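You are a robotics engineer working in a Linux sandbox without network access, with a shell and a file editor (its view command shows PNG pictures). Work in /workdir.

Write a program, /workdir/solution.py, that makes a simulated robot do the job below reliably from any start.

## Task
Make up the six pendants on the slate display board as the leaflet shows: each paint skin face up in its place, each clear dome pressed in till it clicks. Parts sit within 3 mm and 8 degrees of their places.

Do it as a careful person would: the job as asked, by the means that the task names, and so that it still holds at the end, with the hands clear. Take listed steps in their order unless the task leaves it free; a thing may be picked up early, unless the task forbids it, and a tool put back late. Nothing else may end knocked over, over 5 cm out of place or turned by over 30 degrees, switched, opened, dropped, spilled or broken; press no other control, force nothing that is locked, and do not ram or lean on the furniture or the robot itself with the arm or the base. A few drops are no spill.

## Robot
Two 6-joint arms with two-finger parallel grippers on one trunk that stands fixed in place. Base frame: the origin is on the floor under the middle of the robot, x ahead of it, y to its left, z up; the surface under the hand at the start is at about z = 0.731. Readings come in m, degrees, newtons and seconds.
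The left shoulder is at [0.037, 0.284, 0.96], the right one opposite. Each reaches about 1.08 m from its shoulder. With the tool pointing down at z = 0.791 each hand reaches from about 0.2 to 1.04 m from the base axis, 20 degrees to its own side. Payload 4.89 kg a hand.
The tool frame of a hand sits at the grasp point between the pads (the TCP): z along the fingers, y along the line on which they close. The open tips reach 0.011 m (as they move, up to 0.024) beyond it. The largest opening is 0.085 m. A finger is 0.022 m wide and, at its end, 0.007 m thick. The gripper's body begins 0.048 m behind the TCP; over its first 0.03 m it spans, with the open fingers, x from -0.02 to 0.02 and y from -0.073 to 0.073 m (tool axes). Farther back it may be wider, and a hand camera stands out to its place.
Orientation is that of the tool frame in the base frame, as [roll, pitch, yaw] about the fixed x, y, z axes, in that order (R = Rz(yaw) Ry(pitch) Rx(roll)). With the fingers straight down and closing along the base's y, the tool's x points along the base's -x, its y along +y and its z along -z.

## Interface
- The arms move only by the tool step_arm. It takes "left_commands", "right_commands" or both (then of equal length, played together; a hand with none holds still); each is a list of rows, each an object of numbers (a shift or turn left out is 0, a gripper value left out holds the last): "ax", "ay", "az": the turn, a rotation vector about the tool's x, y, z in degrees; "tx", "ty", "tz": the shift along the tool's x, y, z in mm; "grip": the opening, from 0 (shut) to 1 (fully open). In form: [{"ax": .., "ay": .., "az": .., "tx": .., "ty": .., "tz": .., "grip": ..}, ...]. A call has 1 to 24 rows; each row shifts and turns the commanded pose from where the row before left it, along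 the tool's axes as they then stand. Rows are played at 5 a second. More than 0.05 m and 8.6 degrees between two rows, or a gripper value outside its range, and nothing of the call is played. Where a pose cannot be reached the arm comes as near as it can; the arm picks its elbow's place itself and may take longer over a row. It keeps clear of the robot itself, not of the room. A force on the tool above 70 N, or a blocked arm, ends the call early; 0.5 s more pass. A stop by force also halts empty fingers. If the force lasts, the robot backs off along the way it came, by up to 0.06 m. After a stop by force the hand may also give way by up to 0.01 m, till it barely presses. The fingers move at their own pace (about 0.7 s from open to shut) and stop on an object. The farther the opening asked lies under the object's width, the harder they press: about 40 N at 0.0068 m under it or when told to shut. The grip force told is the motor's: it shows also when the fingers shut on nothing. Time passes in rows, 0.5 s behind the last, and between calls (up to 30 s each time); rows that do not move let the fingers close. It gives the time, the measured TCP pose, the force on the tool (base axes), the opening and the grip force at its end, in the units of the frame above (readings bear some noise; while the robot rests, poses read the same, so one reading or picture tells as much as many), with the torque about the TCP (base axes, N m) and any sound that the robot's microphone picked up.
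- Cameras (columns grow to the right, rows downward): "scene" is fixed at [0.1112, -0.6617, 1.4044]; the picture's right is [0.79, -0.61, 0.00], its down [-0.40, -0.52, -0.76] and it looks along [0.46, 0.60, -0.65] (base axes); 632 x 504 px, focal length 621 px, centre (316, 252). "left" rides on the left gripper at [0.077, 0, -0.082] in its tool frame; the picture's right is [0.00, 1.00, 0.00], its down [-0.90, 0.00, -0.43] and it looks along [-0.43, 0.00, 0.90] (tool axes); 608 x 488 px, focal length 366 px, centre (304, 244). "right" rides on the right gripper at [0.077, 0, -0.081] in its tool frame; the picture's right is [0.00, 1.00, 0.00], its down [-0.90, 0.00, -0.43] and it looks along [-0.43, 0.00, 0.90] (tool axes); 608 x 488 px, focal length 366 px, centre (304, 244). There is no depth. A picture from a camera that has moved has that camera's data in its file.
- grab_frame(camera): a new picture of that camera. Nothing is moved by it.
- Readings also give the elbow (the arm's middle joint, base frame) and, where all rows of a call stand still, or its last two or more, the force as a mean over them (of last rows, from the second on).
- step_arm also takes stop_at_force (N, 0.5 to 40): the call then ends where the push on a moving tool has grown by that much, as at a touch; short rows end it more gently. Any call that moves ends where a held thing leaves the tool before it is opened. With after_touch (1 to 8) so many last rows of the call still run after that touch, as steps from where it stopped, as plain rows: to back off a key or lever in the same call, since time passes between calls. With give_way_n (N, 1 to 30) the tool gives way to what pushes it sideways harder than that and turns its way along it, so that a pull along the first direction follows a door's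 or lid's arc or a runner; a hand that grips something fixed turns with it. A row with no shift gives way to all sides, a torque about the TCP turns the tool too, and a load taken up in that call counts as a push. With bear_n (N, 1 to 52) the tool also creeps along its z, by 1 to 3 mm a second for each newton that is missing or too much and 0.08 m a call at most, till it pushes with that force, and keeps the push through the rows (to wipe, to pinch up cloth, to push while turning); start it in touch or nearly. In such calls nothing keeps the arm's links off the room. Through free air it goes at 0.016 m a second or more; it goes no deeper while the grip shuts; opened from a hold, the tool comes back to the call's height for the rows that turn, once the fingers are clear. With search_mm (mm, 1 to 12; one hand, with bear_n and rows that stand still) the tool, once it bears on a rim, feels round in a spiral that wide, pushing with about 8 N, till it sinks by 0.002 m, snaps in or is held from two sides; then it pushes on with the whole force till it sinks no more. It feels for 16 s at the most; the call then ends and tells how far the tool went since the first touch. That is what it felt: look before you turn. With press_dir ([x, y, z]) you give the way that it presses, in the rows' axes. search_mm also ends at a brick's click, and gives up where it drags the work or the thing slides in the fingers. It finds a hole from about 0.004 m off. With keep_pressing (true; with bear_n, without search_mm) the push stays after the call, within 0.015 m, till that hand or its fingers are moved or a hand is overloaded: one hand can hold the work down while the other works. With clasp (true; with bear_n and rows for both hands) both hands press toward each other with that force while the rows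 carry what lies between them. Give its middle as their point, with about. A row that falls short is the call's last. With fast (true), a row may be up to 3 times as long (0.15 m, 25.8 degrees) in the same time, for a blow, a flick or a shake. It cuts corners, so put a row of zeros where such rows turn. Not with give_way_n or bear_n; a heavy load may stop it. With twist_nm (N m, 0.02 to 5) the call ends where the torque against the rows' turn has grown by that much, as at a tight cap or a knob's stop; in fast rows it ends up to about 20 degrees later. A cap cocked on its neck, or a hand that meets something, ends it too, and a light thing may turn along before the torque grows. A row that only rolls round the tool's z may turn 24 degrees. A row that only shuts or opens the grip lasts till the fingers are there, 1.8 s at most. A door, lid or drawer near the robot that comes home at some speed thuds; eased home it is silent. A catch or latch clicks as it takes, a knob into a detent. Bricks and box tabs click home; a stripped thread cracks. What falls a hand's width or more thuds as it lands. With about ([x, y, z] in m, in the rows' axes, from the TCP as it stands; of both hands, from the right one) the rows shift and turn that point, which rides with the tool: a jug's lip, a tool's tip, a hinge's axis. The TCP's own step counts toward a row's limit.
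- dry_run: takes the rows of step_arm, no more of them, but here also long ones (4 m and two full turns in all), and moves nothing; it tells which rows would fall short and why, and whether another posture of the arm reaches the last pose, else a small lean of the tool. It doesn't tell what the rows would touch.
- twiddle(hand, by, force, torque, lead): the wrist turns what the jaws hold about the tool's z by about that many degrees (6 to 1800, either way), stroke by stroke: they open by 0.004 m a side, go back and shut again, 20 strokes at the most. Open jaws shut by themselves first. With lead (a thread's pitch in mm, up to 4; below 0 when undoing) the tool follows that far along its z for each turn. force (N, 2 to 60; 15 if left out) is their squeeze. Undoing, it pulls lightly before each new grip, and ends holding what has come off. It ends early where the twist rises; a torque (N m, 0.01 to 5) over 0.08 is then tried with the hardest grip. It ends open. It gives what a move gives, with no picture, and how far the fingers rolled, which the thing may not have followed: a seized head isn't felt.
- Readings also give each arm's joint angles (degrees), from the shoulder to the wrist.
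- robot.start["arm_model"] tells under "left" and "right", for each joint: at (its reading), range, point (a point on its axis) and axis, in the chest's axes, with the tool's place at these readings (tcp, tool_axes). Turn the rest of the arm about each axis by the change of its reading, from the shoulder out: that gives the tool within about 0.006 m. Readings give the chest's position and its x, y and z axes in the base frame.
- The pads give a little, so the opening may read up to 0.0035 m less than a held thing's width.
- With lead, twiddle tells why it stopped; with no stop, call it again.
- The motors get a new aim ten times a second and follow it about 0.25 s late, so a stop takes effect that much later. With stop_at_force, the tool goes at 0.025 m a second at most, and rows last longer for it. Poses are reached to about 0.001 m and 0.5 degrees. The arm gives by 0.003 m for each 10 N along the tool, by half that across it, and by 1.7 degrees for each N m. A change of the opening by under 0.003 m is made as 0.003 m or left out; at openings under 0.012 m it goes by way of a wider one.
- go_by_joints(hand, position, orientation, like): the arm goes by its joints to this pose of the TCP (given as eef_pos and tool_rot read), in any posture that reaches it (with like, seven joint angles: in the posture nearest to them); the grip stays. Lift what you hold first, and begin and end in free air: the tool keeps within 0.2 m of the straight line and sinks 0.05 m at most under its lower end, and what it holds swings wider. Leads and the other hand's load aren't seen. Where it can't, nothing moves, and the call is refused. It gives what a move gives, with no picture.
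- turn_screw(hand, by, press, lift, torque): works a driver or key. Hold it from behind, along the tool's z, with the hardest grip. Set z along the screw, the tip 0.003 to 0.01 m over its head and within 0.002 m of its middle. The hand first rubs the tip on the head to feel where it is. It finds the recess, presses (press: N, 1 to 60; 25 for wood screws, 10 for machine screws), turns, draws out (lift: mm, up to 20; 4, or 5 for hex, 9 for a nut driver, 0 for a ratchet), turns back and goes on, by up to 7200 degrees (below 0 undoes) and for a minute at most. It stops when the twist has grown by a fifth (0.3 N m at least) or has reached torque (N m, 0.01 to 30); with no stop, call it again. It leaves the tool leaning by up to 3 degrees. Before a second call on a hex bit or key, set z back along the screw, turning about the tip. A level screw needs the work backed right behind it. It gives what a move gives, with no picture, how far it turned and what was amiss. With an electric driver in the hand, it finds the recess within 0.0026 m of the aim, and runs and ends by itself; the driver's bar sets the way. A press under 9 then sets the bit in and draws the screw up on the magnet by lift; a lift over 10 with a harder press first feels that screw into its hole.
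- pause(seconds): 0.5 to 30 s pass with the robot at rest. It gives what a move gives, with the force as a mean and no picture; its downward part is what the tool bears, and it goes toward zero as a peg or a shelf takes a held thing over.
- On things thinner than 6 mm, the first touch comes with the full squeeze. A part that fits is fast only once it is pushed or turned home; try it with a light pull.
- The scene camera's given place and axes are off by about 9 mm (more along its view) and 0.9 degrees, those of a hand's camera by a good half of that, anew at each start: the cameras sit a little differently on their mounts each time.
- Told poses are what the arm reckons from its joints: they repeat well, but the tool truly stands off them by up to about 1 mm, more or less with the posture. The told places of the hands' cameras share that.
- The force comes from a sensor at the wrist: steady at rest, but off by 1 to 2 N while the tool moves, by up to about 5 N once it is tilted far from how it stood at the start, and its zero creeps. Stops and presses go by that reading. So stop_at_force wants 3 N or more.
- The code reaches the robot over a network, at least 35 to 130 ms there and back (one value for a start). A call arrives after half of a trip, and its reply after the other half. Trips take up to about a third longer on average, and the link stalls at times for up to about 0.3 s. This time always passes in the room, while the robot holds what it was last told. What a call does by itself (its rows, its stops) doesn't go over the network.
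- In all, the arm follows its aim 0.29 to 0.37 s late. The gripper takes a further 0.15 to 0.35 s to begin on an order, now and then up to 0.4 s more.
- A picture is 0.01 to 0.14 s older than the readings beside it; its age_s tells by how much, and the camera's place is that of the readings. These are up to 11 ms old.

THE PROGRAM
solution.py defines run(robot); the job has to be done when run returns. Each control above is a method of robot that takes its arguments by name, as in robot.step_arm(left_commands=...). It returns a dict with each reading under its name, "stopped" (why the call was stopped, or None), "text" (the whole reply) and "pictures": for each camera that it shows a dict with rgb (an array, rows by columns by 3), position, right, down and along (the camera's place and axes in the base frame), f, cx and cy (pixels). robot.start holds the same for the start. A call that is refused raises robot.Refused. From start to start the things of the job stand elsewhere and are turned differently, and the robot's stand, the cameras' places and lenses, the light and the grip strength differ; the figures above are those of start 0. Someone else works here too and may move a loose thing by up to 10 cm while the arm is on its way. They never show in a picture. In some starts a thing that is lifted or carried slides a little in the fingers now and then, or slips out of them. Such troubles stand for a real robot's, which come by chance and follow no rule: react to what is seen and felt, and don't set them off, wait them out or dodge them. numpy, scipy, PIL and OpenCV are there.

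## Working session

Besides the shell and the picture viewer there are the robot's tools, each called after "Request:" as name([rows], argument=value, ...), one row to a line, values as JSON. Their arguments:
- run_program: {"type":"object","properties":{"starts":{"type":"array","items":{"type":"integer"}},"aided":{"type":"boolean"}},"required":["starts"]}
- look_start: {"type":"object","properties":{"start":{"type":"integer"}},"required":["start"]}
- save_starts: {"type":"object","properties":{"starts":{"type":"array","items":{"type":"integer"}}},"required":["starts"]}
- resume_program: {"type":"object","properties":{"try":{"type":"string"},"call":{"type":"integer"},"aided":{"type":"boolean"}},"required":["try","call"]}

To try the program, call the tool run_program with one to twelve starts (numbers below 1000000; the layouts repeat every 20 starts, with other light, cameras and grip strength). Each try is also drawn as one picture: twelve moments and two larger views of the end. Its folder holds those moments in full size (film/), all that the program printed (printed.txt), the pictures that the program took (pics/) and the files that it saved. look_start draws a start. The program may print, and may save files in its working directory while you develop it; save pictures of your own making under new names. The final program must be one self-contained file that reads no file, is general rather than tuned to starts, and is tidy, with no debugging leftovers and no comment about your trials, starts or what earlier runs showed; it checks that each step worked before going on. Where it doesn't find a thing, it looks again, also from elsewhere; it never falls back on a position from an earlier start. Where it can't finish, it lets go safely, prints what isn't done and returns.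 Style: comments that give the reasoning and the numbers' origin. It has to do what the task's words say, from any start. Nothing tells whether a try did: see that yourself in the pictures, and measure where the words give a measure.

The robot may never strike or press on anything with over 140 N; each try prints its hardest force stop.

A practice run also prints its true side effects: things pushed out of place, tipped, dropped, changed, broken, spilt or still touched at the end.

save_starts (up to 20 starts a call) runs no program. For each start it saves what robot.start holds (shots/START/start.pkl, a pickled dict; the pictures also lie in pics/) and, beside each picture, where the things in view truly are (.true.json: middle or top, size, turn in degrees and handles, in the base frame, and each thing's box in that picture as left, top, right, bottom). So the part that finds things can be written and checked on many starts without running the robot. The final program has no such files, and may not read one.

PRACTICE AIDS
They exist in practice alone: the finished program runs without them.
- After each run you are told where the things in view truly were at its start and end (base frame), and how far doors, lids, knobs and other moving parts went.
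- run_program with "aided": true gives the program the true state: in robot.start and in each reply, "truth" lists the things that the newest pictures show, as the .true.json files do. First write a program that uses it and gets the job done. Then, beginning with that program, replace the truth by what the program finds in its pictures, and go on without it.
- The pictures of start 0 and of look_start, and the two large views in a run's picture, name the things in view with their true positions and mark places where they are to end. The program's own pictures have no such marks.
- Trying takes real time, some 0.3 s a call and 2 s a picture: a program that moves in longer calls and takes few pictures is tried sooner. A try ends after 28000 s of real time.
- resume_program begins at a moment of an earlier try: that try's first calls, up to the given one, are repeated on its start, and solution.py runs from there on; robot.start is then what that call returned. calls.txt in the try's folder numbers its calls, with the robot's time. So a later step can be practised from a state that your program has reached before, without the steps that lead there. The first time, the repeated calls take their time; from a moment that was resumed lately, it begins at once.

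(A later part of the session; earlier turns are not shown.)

```bash
cd /workdir; cat src/p3.py
```

```text
# ----------------------------------------------------------------- the table

class Thing:
    """Something that was seen on the table."""

    def __init__(self, shape, where, colour=None):
        self.shape, self.pose, self.colour = shape, where, colour
        self.seated, self.level = False, True
        self.spread = 22  # how far it may lie from that pose
        self.sighting = np.inf  # distance of the best look at it so far
        self.failures = []  # the arms that have had trouble with it

    @property
    def middle(self):
        return apply(self.pose, self.shape.middle)

    def distance(self, points):
        return self.shape.distance(apply(inv(self.pose), points))

    def beside(self, points):
        """Distance of points from the thing as seen from above; negative over it."""
        local = (points[..., :2] - self.middle[:2]) @ flat(0, 0, 0, yaw_of(self.pose))[:2, :2]
        if self.shape.round:
            return norm(local, axis=-1) - self.shape.width / 2
        return (abs(local) - (self.shape.length / 2, self.shape.width / 2)).max(axis=-1)

    @property
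    def overturned(self):
        return tilt_of(self.pose) > 50

    @property
    def top(self):
        return self.pose[2, 3] + self.shape.height


def least_glare(views, where):
    return max(views, key=lambda view: view.colour(where, 12, SKIN.height)[1])


def paint_of(views, where):
    """The name of the paint on a disc at this pose, or None if it shows none."""
    hue, saturation, _ = least_glare(views, where).colour(where, 12, SKIN.height)
    name = min(HUES, key=lambda paint: abs(wrapped(hue - HUES[paint])))
    if name in ("red", "pink"):  # near in hue, but pink is the paler
        name = "red" if wrapped(hue) + 30 * (saturation - 0.5) > -1 else "pink"
    # The table is a dull green and bare wood a dull yellow, so those two must be vivid.
    vivid = saturation > {"green": 0.36, "yellow": 0.6}.get(name, 0.25)
    return name if vivid and abs(wrapped(hue - HUES[name])) < min(25, abs(hue - WOOD_HUE)) else None


def pattern_of(view, where):
    """Spectrum of a skin's marbling along rings, without the slow changes that light makes."""
    rings = apply(where, [circle(radius, SKIN.height, count=180)[:, :3] for radius in range(4, 16)])
    spectrum = np.fft.rfft(sample(view.logs, view.project(rings)).mean(axis=2))
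    spectrum[:, :3] = 0
    return unit(spectrum)


def wrong_side(views, shape, where):
    """Whether views show the other side of a round part than this pose turns to them. Both
    have much the same outline, but a bezel's face is hollow, a skin's marbled, and a dome's glints."""
    facing = np.array([unit(view.eye - where[:3, 3]) @ where[:3, 2] for view in views])
    side = np.sign(max(facing, key=abs))
    views = list(itertools.compress(views, side * facing > (0.5 if shape is SKIN else 0.78)))
    face = where if side > 0 else shape.flipped(where)
    if shape is BEZEL:
        shown = any(Trace(view, floor_edges, face, 1, 1).score > 0.52 for view in views)
    else:  # the limits lie midway between what faces and backs measure
        limit = 0.023 if shape is SKIN else 0.047
        shown = any(view.streaks(face, shape.height / 2) > limit for view in views)
    return bool(views) and shown != (side > 0)


def tilted(tilts, ways):
    """Turns by these tilts toward all sides; a tilt of 90 goes so many ways."""
    return [flat(0, 0, 0, way) @ pose(turn=(tilt, 0, 0)) for tilt in tilts
            for way in np.linspace(0, 360, max(1, int(ways * np.sin(np.radians(tilt)))), False)]


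class Table:
    """What is known of the table, its walls and all that stands on it."""

    CELL = 5

    def __init__(self):
        self.z = 735.0  # about as the brief gives it; measured once the board is found
        xs, ys = np.arange(-100, 1500, self.CELL), np.arange(-1400, 1400, self.CELL)
        self.cells = np.stack(np.meshgrid(xs, ys, indexing="ij"), axis=-1).astype(float)
        self.seen = np.zeros(self.cells.shape[:2], bool)
        self.green = self.seen.copy()
        self.bare = np.zeros(self.seen.shape)  # distance to where the top was not seen green
        self.frame = np.eye(4)  # x runs from the front edge to the back wall
        self.low, self.high = np.full(2, -2000.0), np.full(2, 2000.0)  # its corners in that frame
        self.leaflets = []
        self.surveyed = False
        self.things = []

    def all(self, shape):
        return [thing for thing in self.things if thing.shape is shape]

    def forget(self, thing):
        if thing in self.things:
            self.things.remove(thing)

    # -- room to move

    def chart(self, view):
        """Add a view from high up to the map of the green top, and outline the top anew."""
        points = np.dstack([self.cells, np.full(self.seen.shape, self.z)])
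        pixels = view.project(points)
        shown = (sample(view.clear, pixels) > 0) & ((points - view.eye) @ view.camera[:3, 2] > 50)
        shown &= norm(points - view.eye, axis=2) < 2.2 * (view.eye[2] - self.z)
        logs = sample(cv2.GaussianBlur(view.logs, (0, 0), 1.2), pixels)
        # Walls, floor and paper are beige or brown: more red than green, under any colour cast.
        green = shown & (greenness(logs) > 0.055) & (logs[..., 1] > logs[..., 0] + 0.01)
        self.seen |= shown
        self.green |= ndimage.binary_opening(green)
        self.bare = ndimage.distance_transform_edt(ndimage.binary_closing(self.green, iterations=5),
                                                   self.CELL)
        patches, _ = ndimage.label(self.green)
        sizes = np.bincount(patches.ravel())
        top = self.cells[self.green & (sizes[patches] > 400)]
        if len(top) == 0:
            return
        hull = cv2.convexHull(np.float32(top))[:, 0]
        # The top is far longer than deep, so it is narrowest straight across.
        yaw = min(np.arange(-60, 60, 0.5), key=lambda a: np.ptp(hull @ flat(0, 0, 0, a)[:2, 0]))
        self.frame = flat(0, 0, 0, yaw)
        local = hull @ self.frame[:2, :2]
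        self.low, self.high = local.min(axis=0), local.max(axis=0)

    def find_leaflets(self):
        """Find the leaflets by their lower edges: green before and beside, none behind."""
        explained = self.green.copy()
        for thing in self.things:
            if not thing.shape.round:
                explained |= thing.beside(self.cells) < 8
        evidence = np.float32(self.seen) - 2 * np.float32(explained & self.seen)
        evidence[(self.cells @ self.frame[:2, 0] < self.low[0] + 50)] = -1
        span = np.arange(-250, 251, self.CELL)
        around = np.stack(np.meshgrid(span, span, indexing="ij"), axis=-1)
        yaws, scores = yaw_of(self.frame) + np.arange(-16, 17, 2), []
        for yaw in yaws:
            behind, aside = np.moveaxis(around @ flat(0, 0, 0, yaw)[:2, :2], 2, 0)
            inner = (behind >= 0) & (behind < 30) & (abs(aside) < LEAFLET_WIDTH / 2)
            outer = (behind >= -15) & (behind < 30) & (abs(aside) < LEAFLET_WIDTH / 2 + 25)
            outer &= ~inner
            scores.append(np.minimum(cv2.filter2D(evidence, -1, inner / inner.sum()),
                                     -cv2.filter2D(evidence, -1, outer / outer.sum())))
        best, self.leaflets = np.max(scores, axis=0), []
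        while best.max() > 0.4:
            peak = np.unravel_index(np.argmax(best), best.shape)
            yaw = yaws[np.argmax([score[peak] for score in scores])]
            self.leaflets.append(flat(*self.cells[peak], 0, yaw))
            local = (self.cells - self.cells[peak]) @ self.leaflets[-1][:2, :2]
            best[(abs(local) < (100, LEAFLET_WIDTH)).all(axis=2)] = 0

    def leaflet_distance(self, points):
        distance = np.full(points.shape[:-1], np.inf)
        for leaflet in self.leaflets:
            x, y, z = np.moveaxis(apply(inv(raised(leaflet, self.z)), points), -1, 0)
            face = (z * LEAFLET_DEPTH - x * LEAFLET_HEIGHT) / np.hypot(LEAFLET_DEPTH, LEAFLET_HEIGHT)
            side = np.max([face, z - LEAFLET_HEIGHT, x - LEAFLET_DEPTH - 50], axis=0)
            end = abs(y) - LEAFLET_WIDTH / 2
            distance = np.minimum(distance, np.where((side > 0) & (end > 0), np.hypot(side, end),
                                                     np.maximum(side, end)))
        return distance

    def room(self, points):
        """Distance of points from all that is tall. Beyond the known top there is taken
        to be wall, except on the robot's side."""
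        x, y, z = np.moveaxis(apply(inv(self.frame), points), -1, 0)
        distance = np.min([self.high[0] - x, self.high[1] - y, y - self.low[1],
                           self.leaflet_distance(points)], axis=0)
        return distance if self.surveyed else np.minimum(distance, z - self.z - LEAFLET_HEIGHT)

    def lattice(self, spacing, border):
        """Evenly spread points on the top."""
        axes = [np.linspace(low + border, high - border,
                            max(1, int(np.ceil((high - low - 2 * border) / spacing)) + 1))
                for low, high in zip(self.low, self.high)]
        return apply(self.frame, [(x, y, self.z) for x, y in itertools.product(*axes)])

    def bareness(self, points, part):
        """How far round points the top is known to be bare, but for this part."""
        cells = np.moveaxis(points[..., :2] - self.cells[0, 0], -1, 0) / self.CELL
        charted = ndimage.map_coordinates(self.bare, cells, order=0) + 15  # less the charts' parallax
        return np.min([charted] + [thing.beside(points) for thing in self.things if thing is not part],
                      axis=0)

    def avoid(self, place):
        """Note that the top is not bare at a place after all."""
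        self.bare = np.minimum(self.bare, norm(self.cells - place[:2], axis=2))

    def free_spots(self, part):
        """Places where a part can lie in any turn, with room for the fingers or to tumble."""
        radius = norm(part.shape.hull[0, :2]) + (50 if part.overturned else 25)
        spots = self.lattice(30, radius + (60 if part.overturned else 20))
        return spots[self.bareness(spots, part) > radius]

    def neighbours(self, part):
        """All that could be in the hand's way at a part."""
        posts = [Thing(POST, rest.pose @ post) for rest in self.all(REST) for post in POSTS]
        return [thing for thing in self.things + posts
                if thing is not part and thing.beside(part.middle) < part.shape.length / 2 + 70]

    # -- things

    def supports(self, shape, place):
        """The heights at which a part could lie level at this place, the likeliest first."""
        beneath = [thing for thing in self.things
                   if thing.shape.length > max(50, shape.length) and thing.beside(place) < 4]
        heights = [self.z + POST.height for thing in beneath if (shape, thing.shape) == (SKIN, REST)]
        for thing in sorted(beneath, key=lambda thing: -thing.top):
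            heights.append(thing.top)
            if thing.beside(place) < -4:
                return heights
        return heights + [self.z]

    def settle(self, view, shape, point):
        """Fit a round part that shows at a point of one view, taking it to lie level."""
        edges, rim = (cup_edges, 11) if shape is BEZEL else (shape.edges, 4)
        guess = view.slid(pose(point), self.supports(shape, point)[0] + rim - point[2])
        return fit([view], edges, raised(guess, -rim), LYING + (0, 0, 2, 0, 0, 0), 8)

    def gap_under(self, shape, where):
        """How far a part at this pose would float over the nearest support, or sink into it."""
        return min((shape.bottom(where) - height
                    for height in self.supports(shape, apply(where, shape.middle))), key=abs)

    def matches(self, views, part, turns, leeway, finer=None):
        """The poses, with score and paint, at which views show a part in one of some turns.
        Where those are only a rough sieve, the finer ones are tried on what they find."""
        shape, finds, tried = part.shape, [], []
        edges, cell = cup_edges if shape is BEZEL else shape.edges, 1 if shape.round else 2.5
        # Its like, known to be another, must not pass for it; nor any ring for a dome.
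        rivals = [thing for thing in self.things if thing is not part
                  and (thing.shape is shape or shape is DOME and thing.shape.round)]
        if finer:  # seen on edge, a ring is easily mimicked by straight edges
            fixed = [thing for thing in self.things if thing.seated or not thing.shape.round]
            views = [view.without(fixed, edges_only=True) for view in views]

        def vacant(where, depth=14):
            """Whether the part can be there: in no other's place, and sunk in by depth at most."""
            middle = apply(where, shape.middle)
            sunken = shape.round and self.gap_under(shape, where) < -depth
            return not sunken and all(norm(thing.middle - middle) > 13 and thing.distance(middle) > 0
                                      for thing in rivals)

        def fitted(start):
            where, score = fit(views, edges, start, leeway, 3 if finer else 7)
            if shape is DOME and leeway is LEVEL:
                # It has much the same outline either way up, but only one way at a likely height.
                score -= 0.015 * np.clip(abs(self.gap_under(shape, where)) - 1.5, 0, 4)
            return where, score

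        # A strip looks much the same when shifted by a pocket, so the search must cover that.
        guesses = search(views, edges, part.middle, part.spread + (0 if shape.round else 60),
                         self.z + np.arange(-5, 48, 2.5 * cell), turns[::1 + len(turns) // 200], cell)
        for guess in filter(vacant, guesses):
            middle = apply(guess, shape.middle)
            if len(tried) == 5 or finer and any(norm(middle - other) < 14 for other in tried):
                continue
            tried.append(middle)
            if finer:
                heights = middle[2] - shape.middle[2] + np.arange(-8, 9, 2)
                starts = (search(views, edges, middle, 12, heights, finer, cell) + [guess])[:2]
                starts += [shape.flipped(start) for start in starts]
            else:
                starts = [pose(middle) @ turn @ pose(-shape.middle) for turn in turns]
                starts.sort(key=lambda at: -sum(Trace(view, edges, at, 1, 6).score for view in views))
                starts = [guess] * (len(turns) > 4) + starts[:4]
            where, score = max(map(fitted, starts), key=SCORE)
            if shape.round and wrong_side(views, shape, where):
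                other = fitted(shape.flipped(where))
                shaded = shape is DOME and tilt_of(where) < 90 and other[1] < score - 0.15
                where, score = (where, score) if shaded else other
            paint = paint_of(views, where) if shape is SKIN else None
            if shape is BEZEL and score > 0.42:
                where, loop = turned_to_loop(views, where)
                where = fit(views, BEZEL.edges, where, leeway, 0)[0]
                score *= loop > 0.5 or abs(where[2, 2]) < 0.3  # on edge, it may hide its loop
            # Pockets are 4 deep; an empty one looks like the back of a part that lies deeper.
            possible = vacant(where, 9 if tilt_of(where) < 50 else 6.5) and (paint or shape is not SKIN)
            if possible and score > (0.5 if finer else 0.42):
                finds.append((where, score - (paint != part.colour), paint))
        return finds

    def locate(self, views, part):
        """Measure a part in views from several sides; says whether it is there. Two views do
        for one that lies level or askew. One that stands on edge takes three."""
        shape, finds = part.shape, []
        for twin in self.all(shape):  # what overlaps it is the same part, listed twice
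            if part.level and twin is not part and not twin.seated and twin.distance(part.middle) < 0:
                self.forget(twin)
        if shape.round:
            groups = [(tilted((0, 180), 1), LEVEL), (tilted(range(10, 51, 10), 25), FREE),
                      (tilted((65, 90, 120, 150), 16), FREE,
                       tilted((64, 77, 105, 120, 135, 150), 25) + tilted((90,), 60))]
        else:
            level = [flat(0, 0, 0, yaw_of(part.pose) + turn / 2)
                     for turn in range(-part.spread, part.spread, 6)]
            groups = [(level, LEVEL), ([turn @ pose(turn=(roll, pitch, 0)) for roll in range(-36, 37, 12)
                                        for pitch in (0, 4, -4, 8, -8) for turn in level], FREE)]
        # With more freedom anything fits a little better, which must not count.
        for group, handicap in zip(groups[:len(views)], (0, 0.06, 0.06)):
            if all(score < 0.72 - handicap for _, score, _ in finds):
                finds += [(where, score - handicap, paint)
                          for where, score, paint in self.matches(views, part, *group)]
        if not finds:
            return False
        where, _, paint = max(finds, key=SCORE)
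        part.pose, part.colour, part.spread, part.sighting = where, paint, 22, 0
        part.level = tilt_of(where) < 3
        if shape.round:
            # What it lies on tells its height better than the views do. Glass is measured
            # roughly: clear of all edges it can only lie level, and among the pockets there
            # is no telling.
            level = flat(*part.middle, yaw_of(where)) @ pose(turn=(0, 180 * part.overturned, 0))
            level = level @ pose(-shape.middle)
            gap = self.gap_under(shape, level)
            clear = all(thing is part or abs(thing.beside(part.middle)) > 18 for thing in self.things)
            slack = 2.5 if shape is DOME and clear else 1
            slack *= shape is not DOME or all(strip.beside(part.middle) > 0 for strip in self.all(STRIP))
            part.level = tilt_of(inv(level) @ where) < 5 * slack ** 2 and abs(gap) < 2 * slack
            if part.level:
                part.pose = raised(level, -gap)
        return True

    def enter(self, view, shape, where, colour=None):
        """Note a sighting, as a thing already known if it can be that one."""
        single = shape in (BOARD, REST, MAT)
        known = [thing for thing in self.all(shape) if single or apart(thing.pose, where) < 25]
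        thing = known[0] if known else Thing(shape, where, colour)
        if not known:
            self.things.append(thing)
        if single and where[:3, 1] @ thing.pose[:3, 1] < 0:
            where = where @ flat(0, 0, 0, 180)  # they look the same both ways round
        sighting = norm(view.eye - where[:3, 3]) * (1 if view.arm.calibrated else 3)
        # A place is good to about a hundredth of the distance; beyond that, the thing has moved.
        moved = single and norm(offset(thing.pose, where)) > 0.015 * sighting
        if not thing.seated and (sighting < thing.sighting or moved):
            thing.pose, thing.colour, thing.sighting = where, colour, sighting
        return thing

    def scan(self, view, outline, z, yaws, cell):
        """Poses, the best first, at which a level outline shows anywhere in a view."""
        height, ahead = view.eye[2] - z, view.camera[:3, 2]
        place = view.eye + 0.8 * height * ahead
        return search([view], outline, place, height, [z], [flat(0, 0, 0, yaw) for yaw in yaws], cell)

    def spot_large(self, view):
        """Find the board, the strips, the skin rest and the mat in a view."""
        found = []
        for shape in (BOARD, STRIP, REST, MAT):
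            ways = 2 if shape is STRIP else 1
            guesses = self.scan(view, shape.outline, self.z, np.arange(0, 180 * ways, 3), 3.2)
            for guess in guesses[:3 * ways]:
                if any(thing.beside(guess[:3, 3]) < 0 for thing in found
                       if shape is not STRIP or thing.shape is STRIP):
                    continue
                where, score = max((fit([view], shape.edges, view.slid(guess, rise), LEVEL)
                                    for rise in (0, -12, 12)), key=SCORE)
                hue, saturation, logs = view.colour(where, 20, shape.height)
                wooden = saturation > 0.3 and abs(hue - WOOD_HUE) < 15
                dark = logs.mean() < np.median(view.logs[view.clear > 0]) - 0.1 and not wooden
                # A bare rectangle is easily mimicked, so it must fit well and have its colour.
                sure = {REST: wooden and score > 0.75, MAT: dark and score > 0.8}.get(shape, score > 0.7)
                if sure and Trace(view, shape.edges, where).share > 0.7:
                    if self.surveyed and shape is not STRIP:
                        where = flat(*view.slid(where, self.z - where[2, 3])[:3, 3], yaw_of(where))
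                    found.append(self.enter(view, shape, where))
        return found

    def identify(self, view, point):
        """Tell which round part shows at a point, if any: its shape, pose and paint."""
        where = pose(point)
        if paint_of([view], raised(where, -SKIN.height)):
            found, score = self.settle(view, SKIN, point)
            paint = paint_of([view], found)
            return (SKIN, found, paint) if paint and score > 0.4 else None
        cup, cup_score = self.settle(view, BEZEL, point)
        # Glass shows the colour of what is under it; a bezel is grey and has its loop.
        inside = greenness(view.colour(where, 11, 0)[2])
        outside = greenness(sample(view.logs, view.project(apply(where, circle(26, 0)[:, :3]))))
        opaque = inside < 0.4 * np.percentile(outside, 15) and np.percentile(outside, 15) > 0.055
        if cup_score > 0.42:
            cup, loop = turned_to_loop([view], cup)
            if opaque or cup_score + loop > 1.25:
                return BEZEL, cup, None
        found, score = self.settle(view, DOME, point)
        return (DOME, found, None) if score > 0.52 and not opaque else None

    def spot_round(self, view):
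        """Find the loose bezels, skins and domes in a view."""
        cell, found = max(0.8, (view.eye[2] - self.z) / 330), []
        # Rings of several sizes, for the three kinds lying higher or lower than 12 mm.
        rings = [ring for radius in (17, 18.5, 20, 21.5)
                 for ring in self.scan(view, circle(radius, 0), self.z + 12, [0], cell)[:20]]
        # Pockets, and parts that sit in them, are rings too.
        taken = [apply(strip.pose @ pocket, (0, 0, 4)) for strip in self.all(STRIP)
                 for pocket in POCKETS]
        taken += [apply(thing.pose, (0, 0, 10)) for thing in self.all(BEZEL) if thing.seated]
        taken = [(point, 12) for point in taken]
        for ring in rings:
            point = ring[:3, 3]
            local = apply(inv(self.frame), point)[:2]
            if (any(norm(np.cross(other - point, unit(view.eye - point))) < gap for other, gap in taken)
                    or (local < self.low - 10).any() or (local > self.high + 10).any()
                    or self.leaflet_distance(np.linspace(point, view.eye, 40)).min() < 8
                    or not view.shows(apply(ring, BEZEL.hull * (1, 1, 0))).all()):
                continue
            identity = self.identify(view, point)
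            taken.append((point, 26 if identity else 3))
            if identity:
                found.append(self.enter(view, *identity))
        return found

    def spot(self, view, large=True, keep=None):
        """Bring the things up to date with a view. A loose part is dropped from the
        list when a good look at its place no longer shows it."""
        found = (self.spot_large(view) if large else []) + self.spot_round(view)
        for thing in list(self.things):
            shape = thing.shape
            if thing is keep or thing.seated or not (shape.round or shape is STRIP and large):
                continue
            replaced = any(other.sighting < thing.sighting and apart(thing.pose, other.pose) < 20
                           for other in self.things if other.shape.round and shape.round)
            sight = view.eye - thing.pose[:3, 3]
            plain = (norm(sight) < 295 + shape.length and sight[2] > 0.85 * norm(sight)
                     and thing.level and view.shows(apply(thing.pose, shape.hull * 1.1)).all())
            if replaced or plain and thing not in found:
                self.forget(thing)
        return found
```

```bash
cd /workdir; cat src/p4.py
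```

```text
# ------------------------------------------------------------------ the arms

class Trouble(Exception):
    """A step did not work out; the text says how."""


DOWN = pose(turn=(0, 180, 0))  # fingers down, closing along y, the camera toward -x
OPEN = 85
TOUCH = 4  # the least force that the wrist's sensor tells safely while the tool moves
CARRY = 62  # height of the tips on the way: clear of the pendants, yet no great fall


def between(start, end, yaw=None, stride=45):
    """Poses from start to end, no farther apart than a row may go (50 mm, 8.6 degrees)."""
    yaw = wrapped(yaw_of(end) - yaw_of(start)) if yaw is None else yaw
    rest = offset(flat(0, 0, 0, yaw) @ start, end)[3:]
    shift = end[:3, 3] - start[:3, 3]
    count = int(max(norm(shift) / stride, (abs(yaw) + norm(rest)) / 8.2)) + 1
    path = []
    for share in np.arange(1, count + 1) / count:
        path.append(flat(0, 0, 0, yaw * share) @ start @ pose(turn=rest * share))
        path[-1][:3, 3] = start[:3, 3] + shift * share
    return path


def carried(tools, points):
    """Points of the tool's frame, for each of many tool poses."""
    return np.einsum("nij,kj->nki", tools[:, :3, :3], points) + tools[:, None, :3, 3]


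class Arm:
    """One arm with its gripper and camera."""

    # From the arm model: upper arm, forearm, the wrist's two offsets, and wrist to TCP.
    UPPER, FORE, ASIDE, LINK, HAND = 425, 392, 134, 100, 242
    # Balls (x, y, z, radius) that enclose the wrist, the gripper's body and the camera.
    BODY = np.array([(0, 0, -242, 62), (0, 0, -190, 52), (0, 0, -140, 46), (0, 0, -95, 48),
                     (77, 0, -90, 36)])

    def __init__(self, robot, name, table):
        self.robot, self.name, self.table, self.other = robot, name, table, None
        self.side = 1 if name == "left" else -1
        self.base = 1000 * np.add(robot.start["chest position"],
                                  robot.start["arm_model"][name]["point"][0])
        self.mount_error, self.calibrated = np.eye(4), False
        self.held, self.in_hand = None, None  # the part in the fingers, and its pose in the tool
        self.bay, self.parked, self.heard = self.bays()[6], False, ""
        self.read(robot.start)
        self.aim = self.pose  # rows count from the commanded pose, which is not told
        self.mount = inv(self.pose) @ View(robot.start["pictures"][name], self).told

    def read(self, reply):
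        turn = Rotation.from_euler("xyz", reply[self.name + "_tool_rot"], degrees=True)
        self.pose = pose(1000 * np.array(reply[self.name + "_eef_pos"]), turn.as_rotvec(degrees=True))
        self.opening = 1000 * reply[self.name + "_width"]
        self.heard += str(reply.get("heard") or "")

    def picture(self):
        return View(self.robot.grab_frame(camera=self.name)["pictures"][self.name], self)

    # -- reach and room

    def posture(self, tools):
        """For tool poses: balls that enclose the arm (centres, radii), the margin to the
        limits of its reach, and the hand's yaw counted on through the last joint."""
        axis, up = tools[:, :3, 2], np.array([0, 0, 1.0])
        wrist = tools[:, :3, 3] - self.HAND * axis
        x, y, _ = (wrist - self.base).T
        heading = np.arctan2(y, x) + self.side * np.arcsin(np.minimum(1, self.ASIDE / np.hypot(x, y)))
        ahead = np.c_[np.cos(heading), np.sin(heading), 0 * heading]
        outward = self.side * np.cross(up, ahead)
        link = unit(np.cross(axis, self.side * outward))
        knuckle = wrist - self.LINK * link
        forearm_end = knuckle + self.ASIDE * outward
        out, rise = np.sum((knuckle - self.base) * ahead, axis=1), knuckle[:, 2] - self.base[2]
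        span = np.hypot(out, rise)
        lift = np.arctan2(rise, out) + np.arccos(np.clip(
            (self.UPPER ** 2 + span ** 2 - self.FORE ** 2) / (2 * self.UPPER * span), -1, 1))
        elbow = self.base + self.UPPER * (np.cos(lift)[:, None] * ahead + np.sin(lift)[:, None] * up)
        roll = np.degrees(np.arctan2(np.sum(np.cross(link, tools[:, :3, 0]) * axis, axis=1),
                                     -np.sum(link * tools[:, :3, 0], axis=1)))
        # The elbow neither folded, stretched nor behind the trunk; the last joint within 175.
        margin = np.min([span - 150, 805 - span, self.UPPER * np.cos(lift) + 130,
                         3 * (170 - abs(roll))], axis=0)
        half, tip = self.opening / 2, tip_of(self.opening)
        hand = list(self.BODY)
        hand += [(0, side * y, z, radius) for side in (-1, 1) for y, z, radius in
                 ((50, -62, 28), (half + 12, tip - 42, 19), (half + 6, tip - 12, 14))]
        if self.held:
            hand += [(*corner, 0) for corner in apply(self.in_hand, self.held.shape.hull[::10])]
        hand = np.array(hand)
        links = [(knuckle, 65), (forearm_end, 70), (elbow, 80), (self.base + 0 * elbow, 85)]
        links += [(elbow + share * (forearm_end - elbow), 55) for share in (0.25, 0.5, 0.75)]
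        links += [(elbow + share * (self.base - elbow) - self.ASIDE * outward, radius)
                  for share, radius in ((0, 85), (0.3, 70), (0.5, 70), (0.7, 70), (1, 90))]
        centres = np.hstack([carried(tools, hand[:, :3]), np.stack([at for at, _ in links], axis=1)])
        return centres, np.r_[hand[:, 3], [r for _, r in links]], margin, np.degrees(heading) + roll

    def room(self, tools, alone=False):
        """For tool poses: how much is to spare, in reach and toward walls, leaflets, the
        table and the other arm (if alone: once that is parked). Below 0 is too little."""
        centres, radii, margin, _ = self.posture(np.asarray(tools))
        gaps = self.table.room(centres) - radii - 12
        heights = centres[..., 2] - self.table.z - radii - 20
        gaps = np.minimum(gaps, np.where(radii > 50, heights, np.inf))  # only the hand may come low
        others, sizes, _, _ = self.other.posture((self.other.bay if alone else self.other.pose)[None])
        spacing = norm(centres[:, :, None] - others[0], axis=3) - sizes
        gaps = np.minimum(gaps, spacing.min(axis=2) - radii - 15)
        return np.minimum(margin, gaps.min(axis=1))

    def route(self, goal):
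        """A free path to a goal: straight, or else by a place where the hand has room to turn."""
        least = min(0, self.room([self.aim])[0] - 3)  # from a tight spot, no tighter
        height = max(self.aim[2, 3], goal[2, 3])
        places = [np.r_[self.base[:2] + radius * flat(0, 0, 0, self.side * angle)[:2, 0], height + lift]
                  for radius in (400, 520, 640, 760) for angle in range(-75, 31, 15)
                  for lift in (0, 120, 300)]
        places.sort(key=lambda at: norm(at - self.aim[:3, 3]) + norm(at - goal[:3, 3]) + 3 * at[2])
        detours = ([pose(at - end[:3, 3]) @ end for end in (self.aim, goal)] for at in places)
        for stops in itertools.chain([[]], detours):
            stops = np.array([self.aim, *stops, goal])
            yaws, path = self.posture(stops)[3], []
            for start, end, rough in zip(stops, stops[1:], np.diff(yaws)):
                turn = rough + wrapped(yaw_of(end) - yaw_of(start) - rough)
                path += between(start, end, turn, 28 if self.held else 45)
            if self.room(path).min() >= least:
                return path
        return None

    # -- moving

    def rows(self, path):
        return [dict(zip(("tx", "ty", "tz", "ax", "ay", "az"), offset(start, end).tolist()))
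                for start, end in zip([self.aim, *path], path)]

    def play(self, path, opening=None, **options):
        """Send a path as rows. Returns why it was stopped, or None."""
        for first in range(0, len(path), 24):
            rows, before = self.rows(path[first:first + 24]), self.pose
            if opening is not None and first == 0:
                rows[0]["grip"] = float(opening) / OPEN
            reply = self.robot.step_arm(**{self.name + "_commands": rows}, **options)
            self.read(reply)
            self.aim, self.parked = path[first + len(rows) - 1], False
            if reply["stopped"]:
                self.aim = before = self.pose
            if self.held and not self.holding():
                # It fell a moment before the stop, or else before the call began.
                part = self.let_go()
                part.pose = flat(*before[:2, 3], self.table.z + 10, yaw_of(before @ self.in_hand))
                part.level, part.spread = False, 80
                raise Trouble("the part has slipped out")
            if reply["stopped"]:
                break
        # Small errors are mostly the servos' scatter, so only a part of them is taken over.
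        error = offset(self.aim, self.pose)
        self.aim = nudged(self.aim, error * (0.4 if norm(error) < 1.5 else 1))
        return reply["stopped"]

    def follow(self, path, opening=None):
        """Go along a path through free air, and let the arm settle for a row."""
        stopped = self.play(path + path[-1:], opening)
        if stopped:
            raise Trouble(stopped)
        if norm(offset(path[-1], self.pose)) > 5:
            raise Trouble("the arm fell short of its goal")

    def travel(self, goal, opening=None):
        path = self.route(goal)
        if path is None:
            raise Trouble("there is no free way for the arm")
        self.follow(path, opening)

    def rise(self, height):
        """Go straight up until the tips are so high above the table."""
        for _ in range(2):  # after a push, the first move partly just takes that back
            missing = self.table.z + height - apply(self.pose, (0, 0, tip_of(self.opening)))[2]
            if missing > 3:
                goal = raised(self.aim, missing)
                self.play(between(self.aim, goal, stride=15) + [goal])

    def arrive(self, goal, tolerance=0.35):
        """Come to a nearby pose exactly. The joints stick on steps under a millimetre,
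        so each try takes a short run-up."""
        for attempt in range(4):
            run_up = pose((2 * (attempt > 0), 0, 4)) @ goal
            self.follow(between(self.aim, run_up, stride=20) + [run_up]
                        + between(run_up, goal, stride=2.5) + [goal])
            if apart(goal, self.pose) < tolerance:
                break

    def lower(self, depth, stride=1.5):
        """Go straight down by depth, or until something is touched; says whether it was."""
        goal = raised(self.aim, -depth)
        stopped = self.play(between(self.aim, goal, stride=stride) + [goal], stop_at_force=TOUCH)
        if stopped and "as was asked" not in stopped:
            raise Trouble(stopped)
        return bool(stopped)

    def grip(self, opening):
        self.play([self.aim] * 3, opening)

    def holding(self):
        return abs(self.opening - self.held.shape.width) < 2.2

    def let_go(self):
        part, self.held = self.held, None
        part.pose = self.pose @ self.in_hand
        self.grip(min(OPEN, max(self.opening, part.shape.width) + 6))
        return part

    def stands(self, point, yaws, opening):
        """The possible poses of the upright hand, in these turns, with the tips 10 mm over a point."""
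        goals = np.array([raised(flat(*point, yaw), 10 + tip_of(opening)) @ DOWN for yaw in yaws])
        return goals[np.minimum(self.room(goals, True), self.room(raised(goals, 40), True)) > 0]

    def stand_over(self, point, yaws, opening):
        goals = self.stands(point, yaws, opening)
        if len(goals) == 0:
            raise Trouble("the hand cannot stand upright there")
        goal = goals[np.argmin(abs(self.posture(goals)[3] - self.posture(self.aim[None])[3]))]
        self.travel(raised(goal, max(5, self.table.z + CARRY - point[2])))
        self.grip(opening)
        self.arrive(goal, 0.8)

    def bays(self):
        """Poses in which the arm stands aside, from the farthest out."""
        return [flat(*self.base[:2], self.table.z + 330, self.side * angle) @ flat(440, 0, 0, yaw) @ DOWN
                for angle in range(35, -30, -8) for yaw in (0, 60, -60)]

    def park(self):
        """Stand aside, as far out as the walls allow, to leave the table to the other arm."""
        for bay, room in zip(self.bays(), self.room(self.bays())):
            path = self.route(bay) if room > 10 and not self.parked else None
            if path:
                self.follow(path)
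                self.bay, self.parked = bay, True

    # -- looking

    def viewpoint(self, point, distance, yaw, lean):
        """The tool pose that shows a point 13 degrees above the picture's middle, clear of
        the fingers. With no lean, that is nearly straight from above."""
        sight = apply(self.mount, distance * pose(turn=(13, 0, 0))[:3, 2])
        return flat(*point, yaw) @ DOWN @ pose(turn=(0, lean, 0)) @ pose(-sight)

    def viewpoints(self, point, distance, yaw, lean=0, alone=False):
        """The possible poses from which to see a point, those most like the one asked first."""
        options = sorted(itertools.product(range(-180, 180, 15), (-30, -15, 0, 12, 25, 40), (1, 1.3)),
                         key=lambda o: abs(o[0]) / 8 + abs(o[1] - lean) - min(0, o[1]) + 60 * o[2])
        tools = np.array([self.viewpoint(point, distance * farther, yaw + turn, leaning)
                          for turn, leaning, farther in options])
        return tools[self.room(tools, alone) > 5]

    def look_from(self, goals):
        """A picture from the first of some poses to which there is a way, or None."""
        for goal in goals[:8]:
            path = self.route(goal)
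            if path:
                self.follow(path + [goal], OPEN)
                return self.picture()
        return None

    def look_at(self, point, distance, yaw=None, lean=0):
        yaw = yaw_of(self.aim) if yaw is None else yaw
        return self.look_from(self.viewpoints(point, distance, yaw, lean))

    def look_twice(self, point, distance, angle, yaw=None):
        """Two pictures of a point, with about this angle between their lines of sight."""
        first = self.look_at(point, distance, yaw, 25)
        goals = self.viewpoints(point, distance, yaw_of(self.aim), 25 - angle)
        if first:
            likeness = unit((goals @ self.mount)[:, :3, 3] - point) @ unit(first.eye - point)
            goals = goals[np.argsort(np.maximum(likeness, np.cos(np.radians(angle - 5))), kind="stable")]
        second = first and self.look_from(goals)
        if not second:
            raise Trouble("the hand cannot get a view of the place")
        return [first, second]

    def look_across(self, point, distance, views):
        """A slanting picture of a point, from as far as may be off the plane of two others."""
        across = unit(np.cross(*(view.eye - point for view in views)))
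        goals = self.viewpoints(point, distance, yaw_of(self.aim), 40)
        aside = abs(unit((goals @ self.mount)[:, :3, 3] - point) @ across)
        return self.look_from(goals[np.argsort(-np.minimum(aside, 0.65), kind="stable")])

    def calibrate(self, thing):
        """Find how the camera truly sits on the hand, from views of one large thing from
        several sides: only the true mount puts it at the same place in all of them, and
        at the height at which the fingertips feel it."""
        shape, traces, heights = thing.shape, [], []
        x, y, _ = thing.pose[:3, 3] - self.base
        heading, centre = np.degrees(np.arctan2(y, x)), apply(thing.pose, (0, 0, shape.height))
        values = np.zeros(12)  # corrections to the thing's pose and to the mount
        leeway = np.r_[LEVEL, 5, 5, 5, 0.6, 0.6, 0.6]  # the mount's, as the brief gives it

        def residuals(v):
            where, error = nudged(thing.pose, v[:6]), nudged(np.eye(4), v[6:])
            return np.concatenate([trace.misfit(where, trace.view.told @ error) for trace in traces]
                                  + [v / leeway, (where[2, 3] - np.array(heights)) / 0.1])

        for turn, lean, distance in ((0, 0, 300), (0, 40, 200), (90, 40, 200), (90, 0, 200),
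                                     (0, -15, 200), (-90, 0, 200), (-90, 40, 200)):
            view = self.look_at(centre, distance, heading + turn, lean)
            if view is None:
                continue
            guess = nudged(thing.pose, values[:6])
            guesses = search([view], shape.outline, guess[:3, 3], 40, guess[2, 3] + np.arange(-21, 22, 3),
                             [flat(0, 0, 0, yaw_of(guess) + yaw) for yaw in (-1.5, 0, 1.5)], 2)
            where, score = max((fit([view], shape.edges, start, FREE) for start in [guess] + guesses[:3]),
                               key=SCORE)
            if score > 0.55:
                traces.append(Trace(view, shape.edges, where))
                values = improve(residuals, improve(residuals, values))
                self.mount_error = nudged(np.eye(4), values[6:])
        self.mount_error = np.eye(4)
        if len(traces) < 4 or 0.3 * norm(residuals(values)) / np.sqrt(40 * len(traces)) > 1.2:
            raise Trouble(f"the views of the {shape.name} do not agree")
        # This spot is bare on the board, on a strip and on the skin rest alike.
        spot = apply(nudged(thing.pose, values[:6]), (30, 0, shape.height))
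        self.stand_over(spot, yaw_of(thing.pose) + np.arange(0, 360, 90), 0)
        if self.lower(14):
            heights.append(self.pose[2, 3] - tip_of(0) - shape.height)
        self.rise(CARRY)
        if not heights or abs(heights[0] + shape.height - spot[2]) > 4:
            raise Trouble(f"the {shape.name} is not felt where it is seen")
        values = improve(residuals, values)
        thing.pose, self.mount_error = nudged(thing.pose, values[:6]), nudged(np.eye(4), values[6:])
        self.calibrated = True
```

```bash
cd /workdir; sed -n 1,330p src/p5.py
```

```text
# ------------------------------------------------------------------- the job

# How far above its foot the tips hold a part: a little more than it sinks into its seat.
# Skin and dome have too low a side for that; they are let go in the bezel's mouth.
BITE = {STRIP: 6.5, BEZEL: 5.5, SKIN: 0.3, DOME: 3.2}
# How far under its width the grip is asked to close: 7 gives the full force.
SQUEEZE = {STRIP: 7, BEZEL: 7, SKIN: 4, DOME: 7}


def grasp(shape, yaw, lean, along=0, higher=0):
    """A tool pose in the part's frame. A leaning hand holds with the lower corner of its pads."""
    inset = 10 * np.sqrt(abs(lean) / 45)
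    height = BITE[shape] + higher + (10 - inset) * np.sin(np.radians(abs(lean)))
    return (flat(along, 0, height, yaw) @ DOWN @ pose(turn=(0, lean, 0))
            @ pose((np.sign(lean) * inset, 0, -tip_of(shape.width))))


class Seat:
    """A place that the leaflet shows a part in."""

    def __init__(self, name, shape, parent, local, colour=None):
        self.name, self.shape, self.colour = name, shape, colour
        self.parent, self.local = parent, local
        self.part, self.tries = None, 0

    @property
    def holder(self):
        return self.parent.part

    @property
    def yaw(self):
        return self.parent.yaw if self.parent else yaw_of(self.part.pose)

    @property
    def pose(self):
        return flat(*apply(self.holder.pose, self.local[:3, 3]), self.yaw)

    @property
    def depth(self):
        return self.holder.shape.height - self.local[2, 3]

    def choices(self):
        """The poses that fill it; only a dome may be turned at will."""
        return [self.pose @ flat(0, 0, 0, yaw) for yaw in range(0, 360, 30 if self.shape is DOME else 360)]


def plain_ways(part):
    """The ways to hold a part: tool poses at the part and relative to its place, and costs."""
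    shape = part.shape
    options = np.array(list(itertools.product(
        range(0, 360, 15 if shape.round else 180), (0, 8, -8, 16, -16, 28, -28, 40),
        (0,) if shape.round else (0, 25, -25, 50, -50),
        (0,) if part.level else (0.3 - BITE[shape], 0, 1.8))))
    grasps = np.array([grasp(shape, *option) for option in options])
    _, lean, along, higher = options.T
    return part.pose @ grasps, grasps, abs(lean) + 0.3 * abs(along) + 4 * higher


def turning_ways(part):
    """The like for an overturned part. The hand grips it across a level diameter and swings
    from one lean to another; tilted by less than 70, a part that is let go falls on its foot.
    At the table the camera limits the lean to -50, and the wrist to 65."""
    shape, (x, y, _) = part.shape, part.pose[:3, 2]
    base = flat(*part.middle - shape.middle, np.degrees(np.arctan2(y, x)))
    leans, ways = (0, 25, -25, 45, -50, 65), []
    for yaw, first, second in itertools.product(range(0, 360, 15), leans, leans):
        pick, release = base @ grasp(shape, yaw, first), grasp(shape, 0, second)
        in_hand = inv(pick) @ part.pose
        loop = apply(part.pose, (0, 27, 2)) - part.middle
        pinched = shape is BEZEL and abs(loop @ pick[:3, 1]) > 15 and loop[2] > -8
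        if abs(in_hand[1, 2]) < 0.1 and not pinched:
            left = tilt_of(release @ in_hand)
            if left < 67 or first == second == 0:  # the latter only brings it into the open
                ways.append((pick, raised(release, -shape.bottom(release @ in_hand)),
                             0.3 * (abs(first) + abs(second)) + left))
    return [np.array(column) for column in zip(*ways)]


class Transfer:
    """The best way for one arm to take a part to one of some places, and what it costs."""

    def __init__(self, arm, part, places):
        shape, table = part.shape, arm.table
        self.arm, self.part = arm, part
        picks, releases, cost = part.overturned and turning_ways(part) or plain_ways(part)
        # The fingers' outsides, opened by 3 mm a side, at the grip and on the way down to it.
        half, tip = shape.width / 2 + 3, tip_of(shape.width)
        fingers = carried(picks, [(x, side * (half + y), tip - z) for side in (-1, 1)
                                  for x in (-11, -4, 4, 11)
                                  for y, z in ((0, 0), (7, 0), (14, 10), (16, 25), (25, 42))])
        fingers = np.hstack([fingers + (0, 0, rise) for rise in (0.8, 10)])
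        gaps = np.where(fingers[..., 2].min(axis=1) > table.z, 12.0, 0)
        for thing in table.neighbours(part):
            # A finger that stays above a thing is not in its way, however near.
            over = fingers[..., 2] > apply(thing.pose, thing.shape.hull)[:, 2].max()
            gaps = np.minimum(gaps, np.where(over, 12, thing.distance(fingers)).min(axis=1))
        turns, failures = arm.posture(picks)[3], part.failures.count(arm)
        cost += (self.cramp(picks) + np.where(gaps < 0.5, np.inf, 1.5 * (12 - gaps))
                 + 100 * abs(picks[:, 2, 1]) + 0.02 * abs(turns - arm.posture(arm.aim[None])[3])
                 # After each failure, the hand tries from another side.
                 + min(3, failures) * (5 + 5 * np.cos(np.radians(2 * turns + 137 * failures))))
        costs = [cost + self.cramp(tools) + 0.01 * abs(arm.posture(tools)[3] - turns)
                 for tools in np.array(places)[:, None] @ releases]
        self.choice, best = np.unravel_index(np.argmin(costs), np.shape(costs))
        self.cost, self.grasp = np.min(costs), inv(part.pose) @ picks[best]
        self.place = places[self.choice] @ releases[best] @ inv(self.grasp)
        self.opening = shape.width + 6 + np.clip(gaps[best] - 2, 0, 8)

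    def cramp(self, tools):
        """A cost for working at these poses: none with ample room, endless without any."""
        arm, table = self.arm, self.arm.table
        room = np.minimum(*(arm.room(raised(tools, rise), alone=True) for rise in (0, 50)))
        # A leaning hand comes low, but nothing stands higher than the pendants, at 46 mm.
        centres = carried(tools, arm.BODY[:, :3])
        low = centres[..., 2] - arm.BODY[:, 3] < table.z + 46
        gaps = np.full(low.shape, np.inf)
        gaps[low] = np.min([thing.distance(centres[low]) for thing in table.things
                            if thing is not self.part], axis=0)
        blocked = (room < 2) | (gaps < arm.BODY[:, 3]).any(axis=1)
        return np.where(blocked, np.inf, 0.4 * np.maximum(0, 30 - room))


class Job:
    """The leaflet's steps, and the skills that they take."""

    TRIES = 16  # rounds for one seat before it is given up

    def __init__(self, robot):
        self.robot, self.table = robot, Table()
        self.arm, other = Arm(robot, "left", self.table), Arm(robot, "right", self.table)
        self.arm.other, other.other = other, self.arm
        self.board = Seat("board", BOARD, None, None)
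        strips = [Seat(f"{row} strip", STRIP, self.board, recess)
                  for row, recess in zip(("upper", "lower"), RECESSES)]
        bezels, skins, domes = [], [], []
        for strip, colours in zip(strips, COLOURS):
            for pocket, colour in zip(POCKETS, colours):
                bezels.append(Seat(f"bezel of the {colour} pendant", BEZEL, strip, pocket))
                skins.append(Seat(f"{colour} skin", SKIN, bezels[-1], SKIN_SEAT, colour))
                domes.append(Seat(f"dome of the {colour} pendant", DOME, bezels[-1], DOME_SEAT))
        self.seats = strips + bezels + skins + domes
        self.part = None  # the one being worked on
        self.first_hold = None  # its pose in the tool when the fingers closed
        self.missed = None  # where a part was last looked for
        self.patterns = {}  # each skin's marbling, the right way up

    # -- getting to know the table

    def survey(self):
        """Look round from above the start, where there is room, then find the board."""
        table, views = self.table, []
        for arm in (self.arm, self.arm.other):
            arm.travel(flat(arm.aim[0, 3] - 60, arm.aim[1, 3], table.z + 410) @ DOWN, OPEN)
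            home = arm.aim[:3, 3]
            for yaw, lean in ((0, 25), (0, -20), (arm.side * 80, 0), (0, 0)):
                path = between(arm.aim, flat(*home, yaw) @ DOWN @ pose(turn=(0, lean, 0)))
                if arm.room(path).min() >= min(0, arm.room([arm.aim])[0] - 3):
                    arm.follow(path + path[-1:])
                views.append(arm.picture())
        self.map(views)
        further = self.sweep(self.arm.aim[:3, 3], 800, 470)
        while not (table.all(BOARD) and table.leaflets):
            views.append(next(further, None))
            if views[-1] is None:
                raise Trouble("the board and its leaflet were not found")
            self.map(views[-1:])
        self.board.part = table.all(BOARD)[0]
        table.surveyed, table.z = True, self.board.part.pose[2, 3]
        for arm in (self.arm.other, self.arm):  # now, while the board is bare
            self.attempt(self.use, arm)
        # With the true height and camera, the same pictures give a better map.
        table.seen[:] = table.green[:] = False
        for thing in table.things:
            thing.sighting = np.inf
        self.map(views)
        for view in views:
            table.spot_round(view)
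        self.attempt(self.look, self.board.part.middle, 300)
        # Board and rest look the same both ways round; "up" is the way toward the leaflet.
        for thing in table.all(BOARD) + table.all(REST):
            backward = thing.pose[:3, 1] @ table.frame[:3, 0] < 0
            thing.pose = flat(*thing.pose[:2, 3], table.z, yaw_of(thing.pose) + 180 * backward)

    def map(self, views):
        for view in views:
            self.table.chart(view)
            self.table.spot_large(view)
        self.table.find_leaflets()

    def switch_to(self, arm):
        arm.other.park()
        self.arm = arm

    def use(self, arm):
        """Let this arm work, after calibrating it on the best thing that it can get round."""
        self.switch_to(arm)
        for attempt in range(6):
            if arm.calibrated:
                return
            anchors = [thing for thing in self.table.things if thing.shape in (BOARD, STRIP, REST)
                       and not any(seat.part and seat.holder is thing for seat in self.seats)]
            anchors.sort(key=lambda thing: max(200, abs(norm(thing.pose[:2, 3] - arm.base[:2]) - 600)))
            anchor = anchors[attempt // 2 % len(anchors)]
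            if not self.attempt(arm.calibrate, anchor):
                self.attempt(self.look, anchor.middle, 350)
            elif not arm.other.calibrated:
                self.table.z = anchor.pose[2, 3]  # at first, all these stand on the top
        if not arm.calibrated:
            raise Trouble(f"the {arm.name} camera could not be calibrated")

    def look(self, point, distance):
        view = self.arm.look_at(point, distance)
        if view is None:
            raise Trouble("the hand cannot get a view of the place")
        self.table.spot(view)

    def tour(self, centre, radius, distance):
        """Points that cover the table round a centre if seen from this distance, working
        outward. For each, an arm that can see it takes over."""
        points = [point for point in self.table.lattice(0.6 * distance, 0.25 * distance)
                  if norm((point - centre)[:2]) < radius] or [centre]
        for arm in (self.arm, self.arm.other):
            pending, points = points, []
            while pending:
                pending.sort(key=lambda at: norm((at - centre)[:2]) + norm((at - arm.aim[:3, 3])[:2]))
                point = pending.pop(0)
                if len(arm.viewpoints(point, distance, 0, alone=True)):
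                    self.switch_to(arm)
                    yield point
                else:
                    points.append(point)

    def sweep(self, centre, radius, distance):
        return filter(None, (self.arm.look_at(point, distance)
                             for point in self.tour(centre, radius, distance)))

    def hunt(self, seat):
        """Search for a part, a look at a time: round the place where one went missing, then
        everywhere, then near that place for one that has fallen on edge, then from closer up."""
        for radius, distance in ((0, 320), (260, 300), (750, 380), (250, 250), (750, 240)):
            for point in self.tour(self.missed, radius, distance):
                if radius == 250:
                    part = Thing(seat.shape, pose(point), seat.colour)
                    part.level, part.spread = False, 80
                    yield self.attempt(self.measure, part)
                else:
                    yield self.attempt(self.look, point, distance)

    def find(self, seat):
        """A loose part for a seat: the nearest that is known, else one searched for."""
        for _ in itertools.chain([None], self.hunt(seat)):
            parts = [part for part in self.table.all(seat.shape)
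                     if not part.seated and part.colour == seat.colour]
            if parts:
                # One that has fallen comes first, as it may be in the way.
                return min(parts, key=lambda part: (len(part.failures) // 3, part.level,
                                                    apart(part.pose, seat.pose)))
        seat.tries += self.TRIES // 2
        raise Trouble("no such part was found")

    # -- taking a part

    def direct(self, part, seat):
        """The better arm's transfer of a part into a seat; changing arms costs a little."""
        return min((Transfer(arm, part, seat.choices()) for arm in (self.arm, self.arm.other)),
                   key=lambda transfer: (transfer.cost + 8 * (transfer.arm is not self.arm),
                                         norm(part.middle - transfer.arm.base)))

    def plan(self, part, seat):
        """The transfer to make next, if any, and whether it ends in the seat. If no arm can do
        that in one grip, or the part does not lie on its foot, it first goes to a free spot."""
        transfer = self.direct(part, seat)
        if part.level and not part.overturned and transfer.cost < 55:
            return transfer, True
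        front = self.board.part.middle - 120 * self.table.frame[:3, 0]
        spots = self.table.free_spots(part)
        openness = np.minimum(self.table.bareness(spots, part), 130) * 4 * part.overturned
        spots = spots[np.argsort(norm(spots - front, axis=1) + 0.7 * norm(spots - part.middle, axis=1)
                                 - openness)]
        makeshift = None
        for spot, arm in itertools.product(spots[:150:3], (self.arm, self.arm.other)):
            transfer = Transfer(arm, part, [flat(*spot, yaw) for yaw in range(0, 360, 30)])
            there = Thing(part.shape, flat(*spot, yaw_of(transfer.place)))
            if (transfer.cost < np.inf and apart(there.pose, part.pose) > 60
                    and self.direct(there, seat).cost < 30):
                if tilt_of(transfer.place) < 70:
                    return transfer, False
                makeshift = makeshift or transfer
        return makeshift, False

    def stand_over(self, *stance):
        """Bring an upright hand over a point, changing arms if need be; returns that arm."""
        if len(self.arm.stands(*stance)) == 0 < len(self.arm.other.stands(*stance)):
            self.use(self.arm.other)
        self.arm.stand_over(*stance)
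        return self.arm

    def drag(self, part):
        """Draw a part that the fingers cannot get round into the open, under their shut tips."""
        shape, hull = part.shape, apply(part.pose, part.shape.hull)
        hindrances = [thing for thing in self.table.neighbours(part) if thing.top > hull[:, 2].min() + 2]

        def freedom(yaw):
            way = hull + np.outer((10, 20, 30), flat(0, 0, 0, yaw)[:3, 1])[:, None]
            inward = apply(inv(self.table.frame), way)[..., 0] - self.table.low[0] - 30
            gaps = [thing.beside(way) for thing in hindrances] + [self.table.room(way) - 80, inward]
            return np.minimum(np.min(gaps, axis=2), 30).sum() + 3 * np.min(gaps)

        yaw = max(range(0, 360, 15), key=freedom)
        arm = self.stand_over((*part.middle[:2], hull[:, 2].max()), (yaw, yaw + 180), 0)
        if not arm.lower(8 + np.ptp(hull[:, 2])):
            self.table.forget(part)
            raise Trouble("the part is not felt where it is seen")
        shift = pose(30 * flat(0, 0, 0, yaw)[:3, 1])
        arm.play([arm.aim] * 3 + between(arm.aim, shift @ arm.aim, stride=3), bear_n=TOUCH)
        part.pose, part.spread = shift @ part.pose, 45
        arm.rise(CARRY)

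    def measure(self, part, yaw=None):
        """Look at a part from several sides, and list it only if it is there. Returns the views."""
        distance = part.spread + (170 if part.shape.round else 270)
        views = self.arm.look_twice(part.middle, distance, 40, yaw)
        if part.shape.round and not part.level:
            views += filter(None, [self.arm.look_across(part.middle, distance, views)])
        self.table.forget(part)
        if self.table.locate(views, part):
            self.table.things.append(part)
        return views
```

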